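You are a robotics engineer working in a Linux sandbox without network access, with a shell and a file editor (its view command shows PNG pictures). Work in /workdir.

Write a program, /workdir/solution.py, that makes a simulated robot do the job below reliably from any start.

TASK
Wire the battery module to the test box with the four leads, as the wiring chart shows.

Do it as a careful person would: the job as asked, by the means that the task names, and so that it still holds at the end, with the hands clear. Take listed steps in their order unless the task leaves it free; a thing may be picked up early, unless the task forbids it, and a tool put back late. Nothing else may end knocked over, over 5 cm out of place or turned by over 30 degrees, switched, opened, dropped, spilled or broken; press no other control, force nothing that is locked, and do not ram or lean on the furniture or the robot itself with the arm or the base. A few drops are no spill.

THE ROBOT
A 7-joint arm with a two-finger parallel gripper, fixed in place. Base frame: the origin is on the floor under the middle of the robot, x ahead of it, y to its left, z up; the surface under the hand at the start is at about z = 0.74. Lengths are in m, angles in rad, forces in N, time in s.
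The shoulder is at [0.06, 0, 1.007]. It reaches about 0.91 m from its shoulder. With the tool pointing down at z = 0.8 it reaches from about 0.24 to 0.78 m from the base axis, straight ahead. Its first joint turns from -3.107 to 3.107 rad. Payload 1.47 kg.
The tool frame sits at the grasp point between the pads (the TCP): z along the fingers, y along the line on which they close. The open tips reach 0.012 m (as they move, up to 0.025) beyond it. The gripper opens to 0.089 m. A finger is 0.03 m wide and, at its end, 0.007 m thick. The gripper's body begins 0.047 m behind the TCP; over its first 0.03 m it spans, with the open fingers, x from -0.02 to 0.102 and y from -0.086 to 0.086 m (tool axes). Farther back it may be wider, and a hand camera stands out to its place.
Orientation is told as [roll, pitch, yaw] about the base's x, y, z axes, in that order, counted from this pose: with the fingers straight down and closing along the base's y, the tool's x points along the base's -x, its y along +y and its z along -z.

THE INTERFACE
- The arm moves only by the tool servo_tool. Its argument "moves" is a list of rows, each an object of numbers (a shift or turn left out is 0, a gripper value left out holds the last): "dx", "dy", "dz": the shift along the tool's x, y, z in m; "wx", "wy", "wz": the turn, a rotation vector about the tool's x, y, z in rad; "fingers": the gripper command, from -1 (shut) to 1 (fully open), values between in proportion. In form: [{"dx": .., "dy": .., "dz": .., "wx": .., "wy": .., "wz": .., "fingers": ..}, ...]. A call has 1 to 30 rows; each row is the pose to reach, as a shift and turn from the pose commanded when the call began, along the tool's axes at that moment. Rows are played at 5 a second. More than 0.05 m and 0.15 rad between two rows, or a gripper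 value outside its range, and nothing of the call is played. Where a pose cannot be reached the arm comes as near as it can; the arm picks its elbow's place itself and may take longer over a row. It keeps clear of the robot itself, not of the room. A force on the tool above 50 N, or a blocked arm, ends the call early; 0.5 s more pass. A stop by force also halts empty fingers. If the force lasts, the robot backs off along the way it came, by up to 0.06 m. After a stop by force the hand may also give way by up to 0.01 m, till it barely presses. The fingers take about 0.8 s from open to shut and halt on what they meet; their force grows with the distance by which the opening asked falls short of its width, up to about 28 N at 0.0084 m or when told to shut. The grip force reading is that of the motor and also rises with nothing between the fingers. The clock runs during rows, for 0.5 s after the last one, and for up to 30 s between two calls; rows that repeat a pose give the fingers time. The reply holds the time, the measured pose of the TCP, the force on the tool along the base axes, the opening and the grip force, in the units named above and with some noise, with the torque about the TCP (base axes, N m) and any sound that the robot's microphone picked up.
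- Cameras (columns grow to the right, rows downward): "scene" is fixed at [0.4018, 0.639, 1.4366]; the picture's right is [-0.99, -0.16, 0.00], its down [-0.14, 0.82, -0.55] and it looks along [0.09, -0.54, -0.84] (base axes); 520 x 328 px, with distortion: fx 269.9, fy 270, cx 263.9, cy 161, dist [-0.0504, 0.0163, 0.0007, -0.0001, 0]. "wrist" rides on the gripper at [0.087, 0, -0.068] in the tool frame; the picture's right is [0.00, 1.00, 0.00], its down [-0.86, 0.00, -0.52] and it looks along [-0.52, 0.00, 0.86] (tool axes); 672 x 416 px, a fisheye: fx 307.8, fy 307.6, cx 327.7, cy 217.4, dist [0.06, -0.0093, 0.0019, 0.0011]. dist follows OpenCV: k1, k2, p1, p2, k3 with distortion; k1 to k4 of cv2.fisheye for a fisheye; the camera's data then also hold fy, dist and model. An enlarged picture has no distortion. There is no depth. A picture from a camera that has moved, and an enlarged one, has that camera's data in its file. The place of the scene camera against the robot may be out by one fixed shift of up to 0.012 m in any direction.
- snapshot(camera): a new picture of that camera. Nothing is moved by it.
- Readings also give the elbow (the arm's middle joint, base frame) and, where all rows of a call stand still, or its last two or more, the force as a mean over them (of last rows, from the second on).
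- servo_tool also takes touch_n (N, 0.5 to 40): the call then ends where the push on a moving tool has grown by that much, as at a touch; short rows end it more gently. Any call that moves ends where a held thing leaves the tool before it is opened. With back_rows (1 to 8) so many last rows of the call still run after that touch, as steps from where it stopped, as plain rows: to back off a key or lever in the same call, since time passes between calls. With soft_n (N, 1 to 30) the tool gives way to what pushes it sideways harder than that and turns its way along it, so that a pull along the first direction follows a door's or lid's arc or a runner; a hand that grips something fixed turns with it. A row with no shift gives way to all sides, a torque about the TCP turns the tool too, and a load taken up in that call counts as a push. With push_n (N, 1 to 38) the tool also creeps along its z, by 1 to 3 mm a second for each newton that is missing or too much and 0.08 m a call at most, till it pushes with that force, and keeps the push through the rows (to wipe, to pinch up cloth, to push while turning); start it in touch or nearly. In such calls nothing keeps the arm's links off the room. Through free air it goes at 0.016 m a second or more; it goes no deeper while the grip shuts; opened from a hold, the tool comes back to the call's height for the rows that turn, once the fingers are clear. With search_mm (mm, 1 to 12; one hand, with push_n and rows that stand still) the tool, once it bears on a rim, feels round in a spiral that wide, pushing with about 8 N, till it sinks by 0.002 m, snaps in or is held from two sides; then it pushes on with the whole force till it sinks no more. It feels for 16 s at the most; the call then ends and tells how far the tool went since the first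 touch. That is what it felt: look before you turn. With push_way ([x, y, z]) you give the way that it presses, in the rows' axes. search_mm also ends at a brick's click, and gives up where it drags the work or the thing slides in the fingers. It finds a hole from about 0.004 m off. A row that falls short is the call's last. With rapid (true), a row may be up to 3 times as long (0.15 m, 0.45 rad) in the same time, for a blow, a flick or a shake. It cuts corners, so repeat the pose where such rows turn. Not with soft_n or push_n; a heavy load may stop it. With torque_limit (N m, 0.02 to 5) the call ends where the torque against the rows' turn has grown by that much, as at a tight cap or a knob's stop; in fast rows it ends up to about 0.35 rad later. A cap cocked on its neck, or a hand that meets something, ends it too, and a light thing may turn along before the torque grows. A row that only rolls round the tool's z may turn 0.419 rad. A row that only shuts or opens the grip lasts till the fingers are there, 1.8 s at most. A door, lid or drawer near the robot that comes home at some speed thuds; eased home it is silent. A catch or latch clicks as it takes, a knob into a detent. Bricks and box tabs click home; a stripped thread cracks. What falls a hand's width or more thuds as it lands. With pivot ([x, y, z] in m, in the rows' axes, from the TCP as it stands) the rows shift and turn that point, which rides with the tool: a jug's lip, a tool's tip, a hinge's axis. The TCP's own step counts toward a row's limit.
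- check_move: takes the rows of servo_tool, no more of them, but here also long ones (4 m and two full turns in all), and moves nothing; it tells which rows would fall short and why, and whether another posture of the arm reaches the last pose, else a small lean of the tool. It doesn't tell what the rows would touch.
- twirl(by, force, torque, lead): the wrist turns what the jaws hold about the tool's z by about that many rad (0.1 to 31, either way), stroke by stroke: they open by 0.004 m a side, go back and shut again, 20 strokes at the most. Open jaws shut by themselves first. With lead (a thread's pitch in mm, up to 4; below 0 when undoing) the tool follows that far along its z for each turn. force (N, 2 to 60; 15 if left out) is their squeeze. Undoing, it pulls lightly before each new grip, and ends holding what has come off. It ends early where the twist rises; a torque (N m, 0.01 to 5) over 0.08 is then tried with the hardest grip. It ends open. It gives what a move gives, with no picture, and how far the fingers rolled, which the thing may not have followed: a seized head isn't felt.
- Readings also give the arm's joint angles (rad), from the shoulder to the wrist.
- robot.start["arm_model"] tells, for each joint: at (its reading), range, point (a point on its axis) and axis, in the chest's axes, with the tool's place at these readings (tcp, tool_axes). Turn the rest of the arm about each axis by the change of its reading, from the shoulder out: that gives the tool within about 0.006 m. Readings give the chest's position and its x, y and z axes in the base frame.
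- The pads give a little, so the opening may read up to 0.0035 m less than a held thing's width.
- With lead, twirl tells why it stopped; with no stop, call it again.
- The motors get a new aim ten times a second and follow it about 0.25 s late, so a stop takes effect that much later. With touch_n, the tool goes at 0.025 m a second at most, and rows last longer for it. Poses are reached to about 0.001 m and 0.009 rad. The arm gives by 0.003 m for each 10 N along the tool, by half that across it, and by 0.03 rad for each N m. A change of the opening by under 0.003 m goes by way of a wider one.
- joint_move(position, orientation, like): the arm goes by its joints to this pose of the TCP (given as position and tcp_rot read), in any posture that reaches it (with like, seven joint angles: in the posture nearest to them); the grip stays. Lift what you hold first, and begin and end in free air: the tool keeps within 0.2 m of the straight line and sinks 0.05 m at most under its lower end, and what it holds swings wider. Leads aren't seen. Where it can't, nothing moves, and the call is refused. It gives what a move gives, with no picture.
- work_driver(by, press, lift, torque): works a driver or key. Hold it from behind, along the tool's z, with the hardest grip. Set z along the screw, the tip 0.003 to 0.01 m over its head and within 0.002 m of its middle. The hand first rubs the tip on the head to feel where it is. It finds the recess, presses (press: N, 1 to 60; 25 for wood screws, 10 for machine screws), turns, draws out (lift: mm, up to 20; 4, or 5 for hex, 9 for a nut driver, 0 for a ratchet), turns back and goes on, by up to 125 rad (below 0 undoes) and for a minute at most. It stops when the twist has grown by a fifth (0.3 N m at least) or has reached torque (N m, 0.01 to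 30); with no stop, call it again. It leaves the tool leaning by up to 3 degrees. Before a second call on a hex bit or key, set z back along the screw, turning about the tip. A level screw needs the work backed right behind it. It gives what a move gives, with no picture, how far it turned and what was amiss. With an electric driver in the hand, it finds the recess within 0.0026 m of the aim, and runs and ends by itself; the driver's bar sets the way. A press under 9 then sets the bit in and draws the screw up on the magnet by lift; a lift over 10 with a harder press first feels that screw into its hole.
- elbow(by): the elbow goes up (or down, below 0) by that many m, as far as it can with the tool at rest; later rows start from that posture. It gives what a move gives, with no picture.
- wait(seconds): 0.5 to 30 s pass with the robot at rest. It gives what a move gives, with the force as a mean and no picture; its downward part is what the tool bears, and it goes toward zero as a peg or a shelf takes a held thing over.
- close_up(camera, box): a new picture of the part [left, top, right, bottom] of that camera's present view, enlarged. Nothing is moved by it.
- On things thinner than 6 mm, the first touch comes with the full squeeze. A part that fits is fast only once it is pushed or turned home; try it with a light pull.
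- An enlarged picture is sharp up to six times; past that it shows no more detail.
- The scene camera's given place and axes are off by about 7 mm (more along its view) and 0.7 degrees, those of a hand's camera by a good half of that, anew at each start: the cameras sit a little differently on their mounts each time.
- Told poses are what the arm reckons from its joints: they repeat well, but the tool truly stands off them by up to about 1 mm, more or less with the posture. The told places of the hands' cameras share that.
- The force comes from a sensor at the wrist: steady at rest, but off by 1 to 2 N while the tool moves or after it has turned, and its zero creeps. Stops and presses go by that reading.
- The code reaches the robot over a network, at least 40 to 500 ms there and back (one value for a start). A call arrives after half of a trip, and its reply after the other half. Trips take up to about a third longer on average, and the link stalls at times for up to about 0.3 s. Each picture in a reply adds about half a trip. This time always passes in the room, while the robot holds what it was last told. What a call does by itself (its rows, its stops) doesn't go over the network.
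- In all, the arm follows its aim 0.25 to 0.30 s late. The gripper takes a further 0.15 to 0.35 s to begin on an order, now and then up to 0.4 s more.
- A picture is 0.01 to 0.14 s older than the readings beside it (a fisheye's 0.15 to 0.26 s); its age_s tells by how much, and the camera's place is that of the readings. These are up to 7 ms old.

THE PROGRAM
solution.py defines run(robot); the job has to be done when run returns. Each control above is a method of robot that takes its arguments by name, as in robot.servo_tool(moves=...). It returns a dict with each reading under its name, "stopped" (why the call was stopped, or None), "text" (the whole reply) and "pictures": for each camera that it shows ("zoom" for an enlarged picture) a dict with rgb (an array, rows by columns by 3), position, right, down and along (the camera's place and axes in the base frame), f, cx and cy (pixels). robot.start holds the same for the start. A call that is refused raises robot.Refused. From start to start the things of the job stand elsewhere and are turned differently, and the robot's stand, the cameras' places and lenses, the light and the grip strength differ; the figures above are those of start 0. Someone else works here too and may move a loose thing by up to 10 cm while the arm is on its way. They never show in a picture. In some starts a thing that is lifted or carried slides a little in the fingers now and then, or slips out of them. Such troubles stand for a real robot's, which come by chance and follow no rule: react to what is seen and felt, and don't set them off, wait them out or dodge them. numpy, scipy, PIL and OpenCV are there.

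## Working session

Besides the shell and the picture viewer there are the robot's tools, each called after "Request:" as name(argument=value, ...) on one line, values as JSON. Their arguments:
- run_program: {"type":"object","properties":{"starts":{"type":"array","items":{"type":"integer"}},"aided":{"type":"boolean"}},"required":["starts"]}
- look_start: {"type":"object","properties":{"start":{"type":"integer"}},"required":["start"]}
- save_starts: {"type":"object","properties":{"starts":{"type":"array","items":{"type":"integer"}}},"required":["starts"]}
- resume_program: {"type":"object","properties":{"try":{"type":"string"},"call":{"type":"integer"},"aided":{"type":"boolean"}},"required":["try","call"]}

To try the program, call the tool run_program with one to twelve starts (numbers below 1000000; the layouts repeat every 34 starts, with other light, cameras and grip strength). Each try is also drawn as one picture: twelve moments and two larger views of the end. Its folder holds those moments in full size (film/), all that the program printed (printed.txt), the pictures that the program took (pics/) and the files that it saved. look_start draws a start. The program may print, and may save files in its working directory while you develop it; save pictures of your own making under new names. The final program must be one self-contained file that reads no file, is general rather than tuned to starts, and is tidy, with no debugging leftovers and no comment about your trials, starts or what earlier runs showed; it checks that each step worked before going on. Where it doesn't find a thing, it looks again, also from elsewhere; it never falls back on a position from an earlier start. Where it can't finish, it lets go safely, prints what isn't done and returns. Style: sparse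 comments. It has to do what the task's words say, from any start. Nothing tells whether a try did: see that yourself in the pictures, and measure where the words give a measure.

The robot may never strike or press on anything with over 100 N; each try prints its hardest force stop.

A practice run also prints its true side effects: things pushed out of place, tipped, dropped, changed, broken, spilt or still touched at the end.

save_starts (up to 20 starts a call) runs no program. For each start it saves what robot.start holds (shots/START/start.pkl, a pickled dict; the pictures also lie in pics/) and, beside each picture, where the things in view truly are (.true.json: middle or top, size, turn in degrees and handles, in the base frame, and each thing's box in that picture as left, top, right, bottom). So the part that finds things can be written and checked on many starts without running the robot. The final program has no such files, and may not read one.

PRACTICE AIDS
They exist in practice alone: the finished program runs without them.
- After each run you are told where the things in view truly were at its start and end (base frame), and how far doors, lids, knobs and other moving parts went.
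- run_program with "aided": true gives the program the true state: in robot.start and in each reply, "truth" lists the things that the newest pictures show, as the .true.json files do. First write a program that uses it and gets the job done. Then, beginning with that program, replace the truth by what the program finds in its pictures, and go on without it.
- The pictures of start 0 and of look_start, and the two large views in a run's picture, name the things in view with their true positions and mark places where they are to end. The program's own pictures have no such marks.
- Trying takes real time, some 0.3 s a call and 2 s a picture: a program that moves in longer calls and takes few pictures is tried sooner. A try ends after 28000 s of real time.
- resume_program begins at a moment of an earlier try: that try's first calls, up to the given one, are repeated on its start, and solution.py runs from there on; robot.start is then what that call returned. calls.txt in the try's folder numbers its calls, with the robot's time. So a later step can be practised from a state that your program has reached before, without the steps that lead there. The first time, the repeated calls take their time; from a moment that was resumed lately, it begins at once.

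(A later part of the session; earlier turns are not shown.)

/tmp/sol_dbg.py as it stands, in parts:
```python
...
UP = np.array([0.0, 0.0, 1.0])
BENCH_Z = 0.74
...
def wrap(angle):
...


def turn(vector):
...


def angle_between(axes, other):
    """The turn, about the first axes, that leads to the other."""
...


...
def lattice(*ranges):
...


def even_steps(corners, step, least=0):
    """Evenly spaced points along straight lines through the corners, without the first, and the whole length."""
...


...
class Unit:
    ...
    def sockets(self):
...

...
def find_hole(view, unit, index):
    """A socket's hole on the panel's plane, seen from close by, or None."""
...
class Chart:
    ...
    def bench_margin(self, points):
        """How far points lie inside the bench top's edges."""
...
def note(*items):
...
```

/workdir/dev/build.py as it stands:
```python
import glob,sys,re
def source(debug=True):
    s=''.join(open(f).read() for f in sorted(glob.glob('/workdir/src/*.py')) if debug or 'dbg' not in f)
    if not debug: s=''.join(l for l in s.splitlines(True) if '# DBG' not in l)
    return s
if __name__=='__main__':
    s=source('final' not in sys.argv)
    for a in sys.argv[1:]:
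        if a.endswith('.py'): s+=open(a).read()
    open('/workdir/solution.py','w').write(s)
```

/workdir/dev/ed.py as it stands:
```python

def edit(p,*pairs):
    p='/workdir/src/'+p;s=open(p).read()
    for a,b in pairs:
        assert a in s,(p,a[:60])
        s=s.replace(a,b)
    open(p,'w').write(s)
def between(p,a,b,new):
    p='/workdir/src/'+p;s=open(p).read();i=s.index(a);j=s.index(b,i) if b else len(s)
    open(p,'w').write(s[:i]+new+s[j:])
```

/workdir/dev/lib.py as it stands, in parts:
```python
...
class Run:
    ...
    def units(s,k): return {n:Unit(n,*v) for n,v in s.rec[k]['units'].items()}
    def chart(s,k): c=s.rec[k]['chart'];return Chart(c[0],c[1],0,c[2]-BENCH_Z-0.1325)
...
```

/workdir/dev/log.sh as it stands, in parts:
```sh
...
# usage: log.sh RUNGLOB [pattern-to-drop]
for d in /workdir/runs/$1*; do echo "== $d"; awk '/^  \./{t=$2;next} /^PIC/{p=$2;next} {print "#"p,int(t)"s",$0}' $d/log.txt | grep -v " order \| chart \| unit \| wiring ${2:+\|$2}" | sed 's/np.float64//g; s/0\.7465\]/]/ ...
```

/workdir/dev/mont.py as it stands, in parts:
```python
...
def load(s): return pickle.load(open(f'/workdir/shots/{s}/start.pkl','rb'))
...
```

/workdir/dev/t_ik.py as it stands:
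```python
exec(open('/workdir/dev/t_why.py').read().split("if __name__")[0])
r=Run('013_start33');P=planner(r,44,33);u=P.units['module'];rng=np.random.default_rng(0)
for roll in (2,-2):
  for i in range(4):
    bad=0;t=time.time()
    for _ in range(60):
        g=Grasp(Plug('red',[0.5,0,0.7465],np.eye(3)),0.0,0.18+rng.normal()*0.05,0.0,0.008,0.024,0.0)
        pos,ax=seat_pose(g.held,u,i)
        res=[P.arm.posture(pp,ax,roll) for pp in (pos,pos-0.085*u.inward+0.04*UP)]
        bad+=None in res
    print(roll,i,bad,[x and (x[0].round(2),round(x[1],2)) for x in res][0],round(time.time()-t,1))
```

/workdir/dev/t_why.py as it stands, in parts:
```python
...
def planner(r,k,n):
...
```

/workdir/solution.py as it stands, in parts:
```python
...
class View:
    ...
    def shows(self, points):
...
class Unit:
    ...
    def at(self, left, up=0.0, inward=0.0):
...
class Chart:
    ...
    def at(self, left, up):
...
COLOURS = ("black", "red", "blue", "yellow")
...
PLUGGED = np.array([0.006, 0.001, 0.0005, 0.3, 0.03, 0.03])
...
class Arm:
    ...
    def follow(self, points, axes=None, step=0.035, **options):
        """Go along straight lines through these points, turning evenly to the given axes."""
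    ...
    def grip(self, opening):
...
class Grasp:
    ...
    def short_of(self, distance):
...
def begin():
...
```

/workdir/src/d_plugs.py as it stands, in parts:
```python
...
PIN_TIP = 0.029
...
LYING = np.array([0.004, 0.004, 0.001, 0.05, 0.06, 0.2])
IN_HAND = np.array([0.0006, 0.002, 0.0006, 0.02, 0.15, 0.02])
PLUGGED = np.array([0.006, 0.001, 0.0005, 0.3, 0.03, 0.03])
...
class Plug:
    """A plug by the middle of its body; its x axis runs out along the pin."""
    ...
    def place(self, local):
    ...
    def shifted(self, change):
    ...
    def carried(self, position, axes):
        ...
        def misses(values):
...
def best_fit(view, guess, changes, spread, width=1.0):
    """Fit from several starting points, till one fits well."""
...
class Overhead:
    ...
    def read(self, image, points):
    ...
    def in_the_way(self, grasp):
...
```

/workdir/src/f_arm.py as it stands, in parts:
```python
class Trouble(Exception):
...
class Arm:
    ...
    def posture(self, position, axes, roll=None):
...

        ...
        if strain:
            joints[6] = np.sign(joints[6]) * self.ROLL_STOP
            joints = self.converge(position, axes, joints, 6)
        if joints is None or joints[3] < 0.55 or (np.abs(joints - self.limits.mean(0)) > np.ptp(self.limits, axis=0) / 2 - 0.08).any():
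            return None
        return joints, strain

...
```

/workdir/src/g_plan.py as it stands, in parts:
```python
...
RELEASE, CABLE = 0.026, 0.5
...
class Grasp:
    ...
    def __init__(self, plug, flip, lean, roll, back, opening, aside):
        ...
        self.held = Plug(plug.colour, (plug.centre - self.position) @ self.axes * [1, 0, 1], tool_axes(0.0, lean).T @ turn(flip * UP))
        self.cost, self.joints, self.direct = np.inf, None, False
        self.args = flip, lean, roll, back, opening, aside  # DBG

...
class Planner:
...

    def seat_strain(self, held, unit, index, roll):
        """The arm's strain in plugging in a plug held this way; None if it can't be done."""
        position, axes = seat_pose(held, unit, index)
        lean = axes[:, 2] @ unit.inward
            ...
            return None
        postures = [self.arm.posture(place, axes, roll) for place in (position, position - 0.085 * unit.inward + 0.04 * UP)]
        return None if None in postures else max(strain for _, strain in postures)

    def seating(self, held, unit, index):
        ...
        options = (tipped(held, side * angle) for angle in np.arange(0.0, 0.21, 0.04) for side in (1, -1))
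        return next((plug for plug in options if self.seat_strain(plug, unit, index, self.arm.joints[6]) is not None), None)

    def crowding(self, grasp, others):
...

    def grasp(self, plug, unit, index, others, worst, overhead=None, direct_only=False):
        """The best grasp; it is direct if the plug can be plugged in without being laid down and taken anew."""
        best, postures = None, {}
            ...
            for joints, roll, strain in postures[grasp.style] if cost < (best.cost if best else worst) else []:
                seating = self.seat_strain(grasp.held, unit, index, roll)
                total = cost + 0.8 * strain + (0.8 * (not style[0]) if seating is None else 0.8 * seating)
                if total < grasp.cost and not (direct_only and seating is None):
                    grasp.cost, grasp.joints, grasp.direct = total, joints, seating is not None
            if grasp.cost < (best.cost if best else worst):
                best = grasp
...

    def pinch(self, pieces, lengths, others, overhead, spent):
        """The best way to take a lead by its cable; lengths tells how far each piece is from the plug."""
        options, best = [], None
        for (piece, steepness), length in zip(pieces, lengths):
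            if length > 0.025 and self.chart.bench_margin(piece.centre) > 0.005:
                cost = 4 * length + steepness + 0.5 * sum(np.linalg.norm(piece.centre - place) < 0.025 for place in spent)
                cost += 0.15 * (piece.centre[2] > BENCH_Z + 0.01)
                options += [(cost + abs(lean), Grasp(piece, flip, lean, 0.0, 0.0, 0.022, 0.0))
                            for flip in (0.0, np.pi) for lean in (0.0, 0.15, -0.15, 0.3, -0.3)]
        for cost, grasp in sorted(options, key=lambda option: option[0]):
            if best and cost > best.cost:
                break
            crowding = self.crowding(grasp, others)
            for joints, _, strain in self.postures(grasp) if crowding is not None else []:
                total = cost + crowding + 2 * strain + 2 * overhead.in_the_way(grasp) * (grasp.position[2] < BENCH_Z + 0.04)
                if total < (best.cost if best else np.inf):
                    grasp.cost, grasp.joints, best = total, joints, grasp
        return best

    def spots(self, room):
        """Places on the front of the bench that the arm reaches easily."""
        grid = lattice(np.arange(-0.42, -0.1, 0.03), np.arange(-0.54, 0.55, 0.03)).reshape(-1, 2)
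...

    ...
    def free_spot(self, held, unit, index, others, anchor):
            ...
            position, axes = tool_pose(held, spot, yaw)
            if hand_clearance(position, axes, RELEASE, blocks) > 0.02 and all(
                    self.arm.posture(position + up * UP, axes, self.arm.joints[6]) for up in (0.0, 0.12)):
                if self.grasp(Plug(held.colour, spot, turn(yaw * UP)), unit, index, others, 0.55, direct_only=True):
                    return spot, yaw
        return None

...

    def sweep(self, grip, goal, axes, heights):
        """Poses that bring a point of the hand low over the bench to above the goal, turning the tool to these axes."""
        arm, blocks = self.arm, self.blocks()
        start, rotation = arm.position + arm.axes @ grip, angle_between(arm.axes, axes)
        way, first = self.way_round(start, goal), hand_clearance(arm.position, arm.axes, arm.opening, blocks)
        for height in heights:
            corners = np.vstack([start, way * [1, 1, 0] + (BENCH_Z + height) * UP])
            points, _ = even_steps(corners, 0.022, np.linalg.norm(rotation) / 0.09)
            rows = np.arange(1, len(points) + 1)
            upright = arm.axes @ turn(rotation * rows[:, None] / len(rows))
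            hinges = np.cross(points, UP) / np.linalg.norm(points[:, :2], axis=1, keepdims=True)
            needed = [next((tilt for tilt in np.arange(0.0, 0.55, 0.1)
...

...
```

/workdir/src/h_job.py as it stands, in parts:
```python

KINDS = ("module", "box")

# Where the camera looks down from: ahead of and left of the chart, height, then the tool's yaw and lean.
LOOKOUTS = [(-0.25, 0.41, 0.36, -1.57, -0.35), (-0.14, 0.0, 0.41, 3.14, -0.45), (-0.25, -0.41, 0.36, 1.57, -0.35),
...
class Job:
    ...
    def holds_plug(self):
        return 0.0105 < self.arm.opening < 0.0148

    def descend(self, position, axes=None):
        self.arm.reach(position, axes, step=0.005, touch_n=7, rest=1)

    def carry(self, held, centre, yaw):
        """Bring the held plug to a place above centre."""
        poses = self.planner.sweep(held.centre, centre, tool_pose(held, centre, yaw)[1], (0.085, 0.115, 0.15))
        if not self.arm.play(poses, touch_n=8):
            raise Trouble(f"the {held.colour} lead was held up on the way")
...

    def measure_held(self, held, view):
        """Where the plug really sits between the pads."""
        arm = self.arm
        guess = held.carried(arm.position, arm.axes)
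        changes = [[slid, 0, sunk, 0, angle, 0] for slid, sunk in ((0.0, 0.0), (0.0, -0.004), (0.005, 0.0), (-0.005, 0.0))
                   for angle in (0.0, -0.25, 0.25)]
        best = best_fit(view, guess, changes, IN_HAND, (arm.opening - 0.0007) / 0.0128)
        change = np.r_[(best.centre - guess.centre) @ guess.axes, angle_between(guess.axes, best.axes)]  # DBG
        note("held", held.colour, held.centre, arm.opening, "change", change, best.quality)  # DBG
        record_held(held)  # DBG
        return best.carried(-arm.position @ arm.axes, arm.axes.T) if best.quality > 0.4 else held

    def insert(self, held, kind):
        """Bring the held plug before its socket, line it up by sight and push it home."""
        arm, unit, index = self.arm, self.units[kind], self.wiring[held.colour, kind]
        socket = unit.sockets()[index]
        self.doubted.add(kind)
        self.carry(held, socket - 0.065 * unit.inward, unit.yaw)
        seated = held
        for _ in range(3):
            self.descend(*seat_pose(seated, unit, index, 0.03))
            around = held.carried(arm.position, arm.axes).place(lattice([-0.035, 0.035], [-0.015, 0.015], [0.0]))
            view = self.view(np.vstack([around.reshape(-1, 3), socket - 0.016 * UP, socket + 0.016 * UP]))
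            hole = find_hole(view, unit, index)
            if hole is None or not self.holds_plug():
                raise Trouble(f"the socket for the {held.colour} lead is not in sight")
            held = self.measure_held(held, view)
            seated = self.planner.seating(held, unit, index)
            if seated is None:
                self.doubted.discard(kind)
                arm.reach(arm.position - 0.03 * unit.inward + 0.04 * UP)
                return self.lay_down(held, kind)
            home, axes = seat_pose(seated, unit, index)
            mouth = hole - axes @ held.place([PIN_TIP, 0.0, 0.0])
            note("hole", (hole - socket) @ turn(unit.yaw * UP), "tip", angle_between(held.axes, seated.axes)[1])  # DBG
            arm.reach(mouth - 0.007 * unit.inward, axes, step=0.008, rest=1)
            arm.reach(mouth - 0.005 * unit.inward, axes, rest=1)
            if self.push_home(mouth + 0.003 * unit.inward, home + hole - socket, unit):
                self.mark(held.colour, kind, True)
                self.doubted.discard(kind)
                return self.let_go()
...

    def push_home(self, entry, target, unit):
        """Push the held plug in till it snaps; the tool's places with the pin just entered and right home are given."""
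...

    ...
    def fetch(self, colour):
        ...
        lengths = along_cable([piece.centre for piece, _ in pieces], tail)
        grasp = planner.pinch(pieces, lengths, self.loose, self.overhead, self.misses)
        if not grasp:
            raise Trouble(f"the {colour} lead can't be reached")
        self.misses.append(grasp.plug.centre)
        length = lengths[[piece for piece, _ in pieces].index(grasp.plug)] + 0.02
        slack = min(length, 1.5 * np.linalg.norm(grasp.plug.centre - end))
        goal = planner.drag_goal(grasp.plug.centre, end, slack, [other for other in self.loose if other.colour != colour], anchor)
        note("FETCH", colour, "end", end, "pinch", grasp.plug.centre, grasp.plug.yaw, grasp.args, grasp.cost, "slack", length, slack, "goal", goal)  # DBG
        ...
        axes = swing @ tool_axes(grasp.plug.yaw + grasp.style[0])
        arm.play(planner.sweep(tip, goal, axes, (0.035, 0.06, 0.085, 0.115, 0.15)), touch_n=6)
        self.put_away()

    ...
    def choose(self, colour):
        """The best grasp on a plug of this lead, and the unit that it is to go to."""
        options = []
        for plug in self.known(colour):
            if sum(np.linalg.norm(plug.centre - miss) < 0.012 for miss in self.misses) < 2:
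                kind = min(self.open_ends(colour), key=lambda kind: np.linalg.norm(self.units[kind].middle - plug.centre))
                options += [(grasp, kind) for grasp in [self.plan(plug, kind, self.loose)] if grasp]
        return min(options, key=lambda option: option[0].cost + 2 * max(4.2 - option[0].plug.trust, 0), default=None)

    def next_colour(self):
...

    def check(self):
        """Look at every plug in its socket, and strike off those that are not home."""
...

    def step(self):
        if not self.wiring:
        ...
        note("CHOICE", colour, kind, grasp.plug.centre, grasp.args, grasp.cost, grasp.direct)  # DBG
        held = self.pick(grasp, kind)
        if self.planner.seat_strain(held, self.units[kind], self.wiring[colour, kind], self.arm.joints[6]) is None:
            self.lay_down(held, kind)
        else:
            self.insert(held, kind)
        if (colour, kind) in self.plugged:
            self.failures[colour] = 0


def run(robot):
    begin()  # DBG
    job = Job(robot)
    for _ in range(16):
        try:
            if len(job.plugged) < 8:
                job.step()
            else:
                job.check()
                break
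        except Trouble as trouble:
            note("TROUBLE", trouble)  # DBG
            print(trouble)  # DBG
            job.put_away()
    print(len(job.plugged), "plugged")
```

```bash
cd /workdir && python3 - <<'E'
exec(open('/workdir/dev/ed.py').read())
edit('f_arm.py',('''            joints[6] = np.sign(joints[6]) * self.ROLL_STOP
            joints = self.converge(position, axes, joints, 6)
''','''            joints[6] = np.sign(joints[6]) * self.ROLL_STOP
            seeds = (joints + np.sign(joints[6]) * np.array([swing, 0, -swing, 0, 0, 0, 0]) for swing in (0.0, 0.8))
            joints = next((found for seed in seeds if (found := self.converge(position, axes, seed, 6)) is not None), None)
'''))
edit('g_plan.py',
('''    def seat_strain(self, held, unit, index, roll):
        """The arm's strain in plugging in a plug held this way; None if it can't be done."""
''','''    def seat_cost(self, held, unit, index, roll):
        """The cost of plugging in a plug held this way, with the last joint now at roll, and where that joint ends.

        None if it can't be done."""
'''),
('''        postures = [self.arm.posture(place, axes, roll) for place in (position, position - 0.085 * unit.inward + 0.04 * UP)]
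        return None if None in postures else max(strain for _, strain in postures)
''','''        options = []
        for side in (2.0, -2.0):
            home, before = (self.arm.posture(position - back * (0.085 * unit.inward - 0.04 * UP), axes, side) for back in (0, 1))
            if home and before:
                options.append((0.8 * max(home[1], before[1]) + 0.15 * max(abs(before[0][6] - roll) - 1.5, 0), before[0][6]))
        return min(options, default=None)
'''),
('''        return next((plug for plug in options if self.seat_strain(plug, unit, index, self.arm.joints[6]) is not None), None)
''','''        return next((plug for plug in options if self.seat_cost(plug, unit, index, self.arm.joints[6])), None)
'''),
('''                seating = self.seat_strain(grasp.held, unit, index, roll)
                total = cost + 0.8 * strain + (0.8 * (not style[0]) if seating is None else 0.8 * seating)
''','''                seating = self.seat_cost(grasp.held, unit, index, roll)
                total = cost + 0.8 * strain + (seating[0] if seating else 1.0 * (not style[0]))
'''),
('''    def sweep(self, grip, goal, axes, heights):
        """Poses that bring a point of the hand low over the bench to above the goal, turning the tool to these axes."""
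        arm, blocks = self.arm, self.blocks()
        start, rotation = arm.position + arm.axes @ grip, angle_between(arm.axes, axes)
''','''    def sweep(self, grip, goal, axes, heights, roll):
        """Poses that bring a point of the hand low over the bench to above the goal.

        The tool turns to these axes, by the way round that takes the last joint to about roll."""
        arm, blocks = self.arm, self.blocks()
        start, twist = arm.position + arm.axes @ grip, arm.joints[6] - roll
        orbit = np.arctan2(goal[1], goal[0]) - np.arctan2(start[1], start[0])
        twist += wrap(np.arctan2(axes[1, 0], axes[0, 0]) - np.arctan2(arm.axes[1, 0], arm.axes[0, 0]) - orbit - twist)
        rotation = angle_between(turn((orbit + twist) * UP) @ arm.axes, axes)
'''),
('''            points, _ = even_steps(corners, 0.022, np.linalg.norm(rotation) / 0.09)
            rows = np.arange(1, len(points) + 1)
            upright = arm.axes @ turn(rotation * rows[:, None] / len(rows))
''','''            points, _ = even_steps(corners, 0.02, np.hypot(np.linalg.norm(rotation), twist) / 0.07)
            rows = np.arange(1, len(points) + 1)
            spins = np.arctan2(points[:, 1], points[:, 0]) - np.arctan2(start[1], start[0]) + twist * rows / len(rows)
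            upright = turn(spins[:, None] * UP) @ arm.axes @ turn(rotation * rows[:, None] / len(rows))
'''),
)
between('g_plan.py','    def pinch(self','    def spots(self','''    def pinch(self, pieces, lengths, others, overhead, spent):
        """The best way to take a lead by its cable; lengths tells how far each piece is from the plug."""
        options, best = [], None
        for (piece, steepness), length in zip(pieces, lengths):
            if length > 0.02 and self.chart.bench_margin(piece.centre) > 0.005:
                cost = 6 * length + steepness + 0.4 * sum(np.linalg.norm(piece.centre - place) < 0.02 for place in spent)
                cost += 0.15 * (piece.centre[2] > BENCH_Z + 0.01)
                options += [(cost + 0.5 * abs(askew) + 0.8 * abs(lean), piece.shifted([0, 0, 0, 0, 0, askew]), flip, lean, length)
                            for askew in (0.0, 0.35, -0.35, 0.7, -0.7) for flip in (0.0, np.pi) for lean in (0.0, 0.15, -0.15, 0.3, -0.3)]
        for cost, piece, flip, lean, length in sorted(options, key=lambda option: option[0]):
            if best and cost > best[0].cost:
                break
            grasp = Grasp(piece, flip, lean, 0.0, 0.0, 0.024, 0.0)
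            crowding = self.crowding(grasp, others)
            for joints, _, strain in self.postures(grasp) if crowding is not None else []:
                total = cost + crowding + 2 * strain + overhead.in_the_way(grasp) * (grasp.position[2] < BENCH_Z + 0.04)
                if not best or total < best[0].cost:
                    grasp.cost, grasp.joints, best = total, joints, (grasp, length)
        return best

''')
edit('h_job.py',
('''    def carry(self, held, centre, yaw):
        """Bring the held plug to a place above centre."""
        poses = self.planner.sweep(held.centre, centre, tool_pose(held, centre, yaw)[1], (0.085, 0.115, 0.15))
''','''    def carry(self, held, centre, yaw, roll):
        """Bring the held plug to a place above centre."""
        poses = self.planner.sweep(held.centre, centre, tool_pose(held, centre, yaw)[1], (0.085, 0.115, 0.15), roll)
'''),
('''        return 0.0105 < self.arm.opening < 0.0148''','''        return 0.0105 < self.arm.opening < 0.0156'''),
('''        grasp = planner.pinch(pieces, lengths, self.loose, self.overhead, self.misses)
        if not grasp:
            raise Trouble(f"the {colour} lead can't be reached")
        self.misses.append(grasp.plug.centre)
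        length = lengths[[piece for piece, _ in pieces].index(grasp.plug)] + 0.02
        slack = min(length, 1.5 * np.linalg.norm(grasp.plug.centre - end))
''','''        found = planner.pinch(pieces, lengths, self.loose, self.overhead, self.misses)
        if not found:
            raise Trouble(f"the {colour} lead can't be reached")
        grasp, length = found
        self.misses.append(grasp.plug.centre)
        slack = min(length + 0.02, 1.5 * np.linalg.norm(grasp.plug.centre - end))
'''),
('''        arm.play(planner.sweep(tip, goal, axes, (0.035, 0.06, 0.085, 0.115, 0.15)), touch_n=6)''',
 '''        arm.play(planner.sweep(tip, goal, axes, (0.035, 0.06, 0.085, 0.115, 0.15), arm.joints[6]), touch_n=6)'''),
('''        held = self.pick(grasp, kind)
        if self.planner.seat_strain(held, self.units[kind], self.wiring[colour, kind], self.arm.joints[6]) is None:
            self.lay_down(held, kind)
        else:
            self.insert(held, kind)
''','''        self.insert(self.pick(grasp, kind), kind)
'''),
)
between('h_job.py','    def measure_held(self','    def push_home(self','''    def measure_held(self, held, view):
        """Where the plug really sits between the pads. How it is rolled about its pin is of no account afterwards."""
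        arm = self.arm
        guess = held.carried(arm.position, arm.axes)
        rolls = (0.0,) if arm.opening < 0.0138 else (0.4, -0.4, 0.0)
        turns = [[0, 0, 0, roll, pitch, 0] for pitch in (0.0, -0.25, 0.25) for roll in rolls]
        fits = []
        for slid, sunk in ((0.0, 0.0), (0.0, -0.004), (0.005, 0.0), (-0.005, 0.0), (0.0, 0.004)):
            fit = best_fit(view, guess.shifted([slid, 0, sunk, 0, 0, 0]), turns, IN_HAND, 0.945)
            fits.append((fit.quality - 30 * np.hypot(slid, sunk), fit))
            if fits[0][0] > 0.75:
                break
        best = max(fits, key=lambda fit: fit[0])[1]
        change = np.r_[(best.centre - guess.centre) @ guess.axes, angle_between(guess.axes, best.axes)]  # DBG
        note("held", held.colour, held.centre, arm.opening, "change", change, best.quality, [round(float(f[1].quality), 2) for f in fits])  # DBG
        record_held(held)  # DBG
        if best.quality < 0.4:
            return held
        pin = best.axes[:, 0] @ guess.axes
        return held.shifted([*((best.centre - guess.centre) @ guess.axes), *np.cross([1.0, 0.0, 0.0], pin)])

    def insert(self, held, kind):
        """Bring the held plug before its socket, line it up by sight and push it home."""
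        arm, unit, index = self.arm, self.units[kind], self.wiring[held.colour, kind]
        socket, seated, hole = unit.sockets()[index], self.planner.seating(held, unit, index), None
        if not seated:
            return self.lay_down(held, kind)
        self.carry(seated, socket - 0.065 * unit.inward, unit.yaw, self.planner.seat_cost(seated, unit, index, arm.joints[6])[1])
        self.doubted.add(kind)
        for attempt in range(4):
            self.descend(*seat_pose(seated, unit, index, 0.03))
            around = held.carried(arm.position, arm.axes).place(lattice([-0.035, 0.035], [-0.015, 0.015], [0.0]))
            view = self.view(np.vstack([around.reshape(-1, 3), socket - 0.016 * UP, socket + 0.016 * UP]))
            if not self.holds_plug():
                raise Trouble(f"the {held.colour} plug slipped out")
            held = self.measure_held(held, view)
            seated = self.planner.seating(held, unit, index)
            if not seated:
                arm.reach(arm.position - 0.03 * unit.inward + 0.04 * UP)
                return self.lay_down(held, kind)
            hole = find_hole(view, unit, index) if hole is None else hole
            if hole is None and attempt:
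                raise Trouble(f"the socket for the {held.colour} lead is not in sight")
            if hole is None:
                continue
            self.doubted.discard(kind)
            home, axes = seat_pose(seated, unit, index)
            mouth = hole - axes @ held.place([PIN_TIP, 0.0, 0.0])
            note("hole", (hole - socket) @ turn(unit.yaw * UP), "tip", angle_between(held.axes, seated.axes)[1])  # DBG
            arm.reach(mouth - 0.007 * unit.inward, axes, step=0.008, rest=1)
            arm.reach(mouth - 0.005 * unit.inward, axes, rest=1)
            if self.push_home(mouth + 0.003 * unit.inward, home + hole - socket, unit):
                self.mark(held.colour, kind, True)
                return self.let_go()
            self.doubted.add(kind)
            arm.reach(mouth - 0.01 * unit.inward, step=0.004, rest=0)
        raise Trouble(f"the {held.colour} plug would not go in")

''')
edit('g_plan.py',('''            if hand_clearance(position, axes, RELEASE, blocks) > 0.02 and all(
                    self.arm.posture(position + up * UP, axes, self.arm.joints[6]) for up in (0.0, 0.12)):
                if self.grasp(Plug(held.colour, spot, turn(yaw * UP)), unit, index, others, 0.55, direct_only=True):
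                    return spot, yaw
''','''            if hand_clearance(position, axes, RELEASE, blocks) > 0.02:
                low, high = (self.arm.posture(position + up * UP, axes, self.arm.joints[6]) for up in (0.0, 0.12))
                if low and high and self.grasp(Plug(held.colour, spot, turn(yaw * UP)), unit, index, others, 0.55):
                    return spot, yaw, high[0][6]
'''),
('''    def grasp(self, plug, unit, index, others, worst, overhead=None, direct_only=False):
        """The best grasp; it is direct if the plug can be plugged in without being laid down and taken anew."""''',
'''    def grasp(self, plug, unit, index, others, worst, overhead=None):
        """The best grasp. One from which the plug has to be laid down and taken anew costs more."""'''),
('''                if total < grasp.cost and not (direct_only and seating is None):
                    grasp.cost, grasp.joints, grasp.direct = total, joints, seating is not None
''','''                if total < grasp.cost:
                    grasp.cost, grasp.joints = total, joints
                    grasp.direct = seating is not None  # DBG
'''),
('''        self.cost, self.joints, self.direct = np.inf, None, False
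''','''        self.cost, self.joints = np.inf, None
'''))
edit('d_plugs.py',('IN_HAND = np.array([0.0006, 0.002, 0.0006, 0.02, 0.15, 0.02])','IN_HAND = np.array([0.0006, 0.002, 0.0006, 0.1, 0.15, 0.02])'))
E
python3 dev/build.py; python3 dev/t_ik.py | cut -c1-20; cat > dev/t_held3.py <<'E'
exec(open('/workdir/dev/lib.py').read())
import types
record_held=lambda h:None
ims=[]
for n in sys.argv[1:]:
    r=Run(n);log=open(r.dir+'/log.txt').read()
    for k,rec in enumerate(r.rec):
        if 'held' in rec and k<len(r.files):
            seg=log.split(f'PIC {k}\n')[1].split('PIC ')[0]
            old=[l for l in seg.split('\n') if l.startswith(('held','pushed'))]
            v=r.view(k);job=types.SimpleNamespace(arm=types.SimpleNamespace(position=rec['position'],axes=rec['axes'],opening=rec['opening']))
            print(n,k,'OLD',old[0].split('change')[1],old[-1][-32:] if len(old)>1 else '');t=time.time()
            h=Job.measure_held(job,Plug(*rec['held']),v)
E
python3 dev/t_held3.py 013_start16 013_start33 013_start7 | sed 's/held \([a-z]*\) .*\] \(0.01[0-9]*\) change/     \1 \2/; s/0\.\([0-9]\)/.\1/g'
```

```text
  . 0 [0.534 0.0146 
2 0 0 (array([ 1.85,
2 1 0 (array([ 1.91,
2 2 8 (array([ 0.84,
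2 3 0 (array([0.1 , 
-2 0 0 (array([ 0.45
-2 1 0 (array([-1.19
-2 2 0 (array([-1.22
-2 3 8 (array([-1.36
013_start16 14 OLD  [-.0008 .0003 0. .0024 -.0046 .0026] .8554 } [-.0003 -.0003 -.0002] True
     black .0128 [-.0009 .0004 .0002 .0052 .0025 .0038] .8916 [.89]
013_start16 18 OLD  [.0003 .0005 0. .0334 -.0204 -.0055] .8  {} [-.0017 .0002 .0001] True
     black .0124 [.0004 .0006 -.0001 .0477 -.0432 -.0133] .8488 [.85]
013_start16 20 OLD  [.0019 .0003 -.0011 .0201 -.0515 .0031] .9286  {} [-.0026 .0001 .0019] True
     red .0128 [.0001 .0004 .0005 .0197 -.0049 .0034] .8333 [.83]
013_start16 24 OLD  [-.0002 .0007 .0001 -0. -.0051 .0008] .9759 {} [-.0006 -.0005 .0002] True
     red .0128 [-.0002 .0007 .0001 .0001 -.0049 .0008] .9759 [.98]
013_start16 26 OLD  [-.0001 .0004 -.0003 -.0066 -.0096 .0042] .9157 hed {} [-.0008 0. -.0002] True
     blue .0128 [-.0002 .0004 -.0003 -.0189 -.0115 .0037] .9167 [.92]
013_start16 28 OLD  [.0034 .0006 -.002 .0186 -.0593 .0061] .881  {} [-.0039 .0003 .0014] True
     blue .0132 [.0003 .0007 .0004 .0611 -.0079 .0067] .9405 [.94]
013_start16 37 OLD  [.0063 .0006 .0002 -.0356 -.0222 .0075] .7558 {} [-.0021 -.0006 .0008] True
     yellow .0128 [.0062 .0004 .0003 -.1454 -.0068 .0003] .9529 [.71, .67, .95, .61, .81]
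013_start33 28 OLD  [.0017 -.0003 -.0019 .0164 -.1195 .0013] .8953 hed {} [-.0019 -0. .0012] True
     red .0128 [-0. -.0002 -.0005 .0256 -.0742 .0026] .8571 [.86]
013_start33 32 OLD  [-.0034 -.0003 .0027 -.0144 .027 .0076] .8171 
     red .0128 [-.0006 -.0005 .0005 .0134 -.025 .0046] .7857 [.79]
013_start33 35 OLD  [.0003 -.0004 -.002 .0009 .3027 -.0363] .725 5} [.0081 -.0024 .0017] False
     red .0145 [-.0002 .0001 .0006 .5244 .0026 .0168] .8902 [.89]
013_start33 40 OLD  [-.0006 .0003 .001 -.006 .0454 .0244] .6835 {} [-.0012 -.0005 .0008] True
     red .0145 [-.0008 .0002 .0006 .4231 -.0228 .0275] .8228 [.82]
013_start33 42 OLD  [-.0007 .0002 -.0002 -.0123 -.0661 .003] .9277 {} [.0001 -.0001 -.0001] True
     blue .0128 [-.0008 .0001 -.0001 -.0357 -.0673 .0012] .8929 [.89]
013_start33 47 OLD  [.0021 -.0005 -.0019 -.0222 -.0664 -.009] .8095 ushed {} [-.003 0. .0013] True
     blue .0133 [-.0001 -.0006 -.0003 -.0643 -.0369 -.0134] .9286 [.93]
013_start33 49 OLD  [.001 -.0003 -.0018 .0019 -.069 .0024] .8537  {} [-.0021 .0001 .0021] True
     yellow .0128 [-.0012 -.0002 -.0004 -.0364 -.0327 .0033] .759 [.76]
013_start33 52 OLD  [-.0003 -.0005 -.0007 .0072 -.0573 -.0012] .9048  {} [-.0017 .0001 .0016] True
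     yellow .0128 [-.0002 -.0005 -.0007 .0266 -.0576 .0005] .9286 [.93]
013_start7 13 OLD  [-.0005 .0004 .0009 -.0028 -.0114 -.0067] .8072 } [-.0002 -.0005 -.0003] True
     black .0128 [-.0004 .0003 .0008 -.0044 -.0117 -.0095] .7952 [.8]
013_start7 36 OLD  [.0032 -.0001 -.0019 .0049 -.0671 -.0012] .8095 {} [-.0049 -.0003 .0023] True
     red .0128 [.0004 -.0001 .0002 -.0087 -.0144 .0008] .75 [.75, .64, .82, .86, .8]
013_start7 39 OLD  [-.0003 -.0004 .0006 .0176 .0055 -.0357] .8095 5} [-.0007 .0006 -.0021] True
     red .0128 [-.0003 -.0003 .0006 .0511 .0068 -.0304] .8452 [.85]
013_start7 41 OLD  [.0003 .0002 -.0001 -.0116 -.0166 -.0015] .8333  {} [-.0024 .0002 .0006] True
     blue .0128 [.0002 .0001 -.0001 -.0354 -.0171 -.0033] .8333 [.83]
013_start7 43 OLD  [-.0001 .0004 .0001 -.0078 -.0201 -.0105] .9643 } [-.0033 -.0004 -.0011] True
     blue .0128 [-.0001 .0004 .0001 -.0199 -.0199 -.0115] .9524 [.95]
013_start7 62 OLD  [.0006 .0005 -.0001 .025 .0368 -.004] .7952  {} [-.0013 .0005 .0009] True
     black .0136 [-.0001 .0006 .0003 .2222 -.0023 .0007] .8353 [.84]
```

```bash
cd /workdir && python3 - <<'E'
exec(open('/workdir/dev/ed.py').read())
edit('f_arm.py',('for swing in (0.0, 0.8))','for swing in (0.0, 0.5, 1.0))'))
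E
python3 dev/build.py; python3 dev/t_ik.py | cut -c1-20; python3 - <<'E'
import pickle
s=pickle.load(open('/workdir/shots/3/start.pkl','rb'));print(s['arm_model']['range'])
E
grep -n "check" runs/*/log.txt | head; sed -n '/^def label_band/,$p' src/b_units.py
```

```text
  . 0 [0.534 0.0146 
2 0 0 (array([ 1.85,
2 1 0 (array([ 1.91,
2 2 0 (array([ 0.84,
2 3 0 (array([0.1 , 
-2 0 0 (array([ 0.45
-2 1 0 (array([-1.19
-2 2 0 (array([-1.22
-2 3 8 (array([-1.36
[[-3.05433, 3.05433], [-2.02458, 2.05949], [-3.05433, 3.05433], [-0.05236, 3.15905], [-3.05433, 3.05433], [-1.65806, 3.10669], [-3.05433, 3.05433]]
def label_band(view, unit, poses):
    """The lettering over the sockets, blurred, as it shows for each shift (inward, left) and turn of the unit."""
    blur = 0.0017 * view.focal[0] / np.linalg.norm(unit.middle - view.origin)
    image = np.where(view.free > 0, cv2.GaussianBlur(view.rgb.mean(2), (0, 0), blur), np.float32(np.nan))
    left, turned = LABEL_BAND[:, 0], poses[:, 2:]
    return sample(image, view.project(unit.at(poses[:, 1:2] + left * np.cos(turned), LABEL_BAND[:, 1],
                                              poses[:, :1] - left * np.sin(turned))))


def match_panel(view, unit, searches):
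    """The shift and turn at which the unit's lettering fits best, and how well."""
    best = np.zeros(3)
    for far, step, angle, angle_step in searches:
        steps = np.arange(-far, far + 1e-6, step)
        poses = best + lattice(steps, steps, np.arange(-angle, angle + 1e-6, angle_step)).reshape(-1, 3)
        scores = []
        for part in np.array_split(poses, len(poses) // 4000 + 1):
            seen = label_band(view, unit, part)
            valid = ~np.isnan(seen + unit.face)
            count = valid.sum(1, keepdims=True) + 1e-9
            a, b = (np.where(valid, v - np.where(valid, v, 0).sum(1, keepdims=True) / count, 0) for v in (seen, unit.face))
            scores.append((a * b).sum(1) / np.sqrt((a * a).sum(1) * (b * b).sum(1) + 1.0) * (valid.mean(1) > 0.35))
        scores = np.concatenate(scores)
        best = poses[np.argmax(scores)]
    return best, scores.max()
```

```bash
cd /workdir && python3 - <<'E'
exec(open('/workdir/dev/ed.py').read())
edit('h_job.py',
('''        self.carry(seated, socket - 0.065 * unit.inward, unit.yaw, self.planner.seat_cost(seated, unit, index, arm.joints[6])[1])
        self.doubted.add(kind)
''','''        self.doubted.add(kind)
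        self.carry(seated, socket - 0.065 * unit.inward, unit.yaw, self.planner.seat_cost(seated, unit, index, arm.joints[6])[1])
'''),
('''    def descend(self, position, axes=None):
        self.arm.reach(position, axes, step=0.005, touch_n=7, rest=1)
''','''    def descend(self, position, axes=None):
        if not self.arm.follow(position, axes, step=0.005, touch_n=7, rest=1):
            self.doubted.update(KINDS)
            raise Trouble("the hand met something")
'''))
between('h_job.py','    def check(self)','    def step(self)','''    def reseat(self, plug, kind):
        """Take hold of a plug that stands proud of its socket and push it home."""
        arm, unit, home = self.arm, self.units[kind], self.seat(plug.colour, kind).centre
        plug = Plug(plug.colour, plug.centre, turn(unit.yaw * UP))
        self.mark(plug.colour, kind, False)
        grasp = self.plan(plug, kind, [])
        self.mark(plug.colour, kind, True)
        if not grasp:
            raise Trouble(f"the {plug.colour} plug can't be pushed home")
        self.travel(grasp.joints)
        self.close_in(grasp)
        arm.grip(0.0)
        if self.holds_plug():
            self.push_home(arm.position, arm.position + (home - plug.centre) @ unit.inward * unit.inward, unit)
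        self.let_go()

    def check(self):
        """Look at every plug in its socket; True if all are home. What is not is struck off or pushed in again."""
        for kind in KINDS if self.arm.joints[6] < 0 else KINDS[::-1]:
            self.relocate(kind)
            unit = self.units[kind]
            view = self.view(unit.at([-0.1, 0.1] * 2, [0.0, 0.0, 0.02, 0.02], [-0.06, -0.06, 0.0, 0.0]))
            for colour in COLOURS:
                seat = self.seat(colour, kind)
                fit = best_fit(view, seat, [[-out, 0, 0, 0, 0, 0] for out in (0.0, 0.005, 0.01)], PLUGGED)
                hole = find_hole(view, unit, self.wiring[colour, kind])
                note("check", colour, kind, (fit.centre - seat.centre) @ seat.axes, fit.quality, hole)  # DBG
                if fit.quality < 0.5 and hole is not None:
                    self.mark(colour, kind, False)
                elif fit.quality > 0.6 and (seat.centre - fit.centre) @ unit.inward > 0.003 and self.failures[colour, kind] < 2:
                    self.failures[colour, kind] += 1
                    self.reseat(fit, kind)
                    return False
        return len(self.plugged) == 8

''')
between('h_job.py','def run(robot)',None,'''def run(robot):
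    begin()  # DBG
    job, done, last = Job(robot), False, None
    mishaps = (Trouble, robot.Refused, ValueError, IndexError, cv2.error)
    for _ in range(ROUNDS):
        try:
            if len(job.plugged) < 8:
                job.step()
            elif done := job.check():
                break
        except mishaps as mishap:
            note("TROUBLE", mishap if isinstance(mishap, Trouble) else __import__("traceback").format_exc())  # DBG
            last = mishap
            with contextlib.suppress(*mishaps):
                job.put_away()
    if done:
        print("All four leads are plugged in as the chart shows.")
    else:
        missing = [f"{colour} lead at the {kind}" for colour in COLOURS for kind in job.open_ends(colour)]
        print(f"Not done: {', '.join(missing) or 'the final check'}. Last trouble: {last}.")
''')
edit('h_job.py',('KINDS = ("module", "box")\n','KINDS = ("module", "box")\nROUNDS = 30\n'))
E
python3 dev/build.py && python3 -c "import ast;ast.parse(open('solution.py').read())" && python3 -m pyflakes solution.py; cat > dev/t_sweep.py <<'E'
exec(open('/workdir/dev/t_why.py').read().split("if __name__")[0])
r=Run('013_start7');P=planner(r,52,7);u=P.units['box'];a=P.arm
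for yaw in (-80,-140,170,90,0):
    p=Plug('yellow',[0.5007,-0.3981,0.7465],turn(np.radians(yaw)*UP));t=time.time()
    g=P.grasp(p,u,2,[],2.0);print(yaw,g.args,round(g.cost,2),g.direct,g.joints[6].round(2),round(time.time()-t,1))
    a.position,a.axes=g.short_of(0.08),g.axes;a.joints=a.posture(a.position,a.axes,g.joints[6])[0];a.opening=0.013
    sc=P.seat_cost(g.held,u,2,a.joints[6])
    if not sc: continue
    c=u.sockets()[2]-0.065*u.inward
    poses=P.sweep(g.held.centre,c,tool_pose(g.held,c,u.yaw)[1],(0.085,0.115),sc[1])
    q=a.joints[6];Q=[]
    for pp in poses: f=a.posture(*pp,q);q=f[0][6] if f else q;Q.append(round(float(q),1) if f else None)
    full=[(a.position,a.axes)]+poses
    print(sc,len(poses),Q[::6],'maxrot',max(np.linalg.norm(angle_between(x[1],y[1])) for x,y in zip(full,full[1:])).round(3),'end',np.linalg.norm(angle_between(poses[-1][1],tool_pose(g.held,c,u.yaw)[1])).round(4))
E
python3 dev/t_sweep.py | sed 's/np.float64//g'
```

```text
  . 0 [0.4231 -0.1659 1.056] [0.0, 0.0, 0.002] F [0.0, 0.0, 0.0] w 0.0889 q [0.227 0.063 1.349 2.653]   
-80 (0.0, 0.18, 0.0, 0.008, 0.024, 0.0) 0.67 True -2.3 1.5
((0.4806793907967049), (2.4205334762261588)) 74 [-2.2, -1.7, -1.3, -1.0, -0.6, -0.3, 0.1, 0.4, 0.7, 1.1, 1.5, 1.9, 2.4] maxrot 0.07 end 0.0
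-140 (0.0, 0.18, 0.0, 0.008, 0.024, 0.0) 0.34 True -1.23 0.5
((0.32103384221029607), (2.4205334762261583)) 59 [-1.2, -0.8, -0.4, -0.1, 0.2, 0.6, 0.9, 1.3, 1.7, 2.1] maxrot 0.07 end 0.0
170 (0.0, 0.18, 0.0, 0.008, 0.024, 0.0) 0.23 True -0.48 0.3
((0.20888352875539998), (2.4205334762261583)) 46 [-0.4, -0.1, 0.3, 0.6, 1.0, 1.3, 1.7, 2.2] maxrot 0.071 end 0.0
90 (0.0, 0.18, 0.0, 0.008, 0.024, 0.0) 0.06 True 0.71 0.0
((0.03247175312701045), (2.4205334762261583)) 27 [0.8, 1.1, 1.4, 1.8, 2.3] maxrot 0.067 end 0.0
0 (0.0, 0.18, 0.0, 0.008, 0.024, 0.0) 0.02 True 2.21 0.0
(0.0, (2.4205334762261583)) 13 [2.2, 2.3, 2.5] maxrot 0.019 end 0.0
python3.13: No module named pyflakes
```

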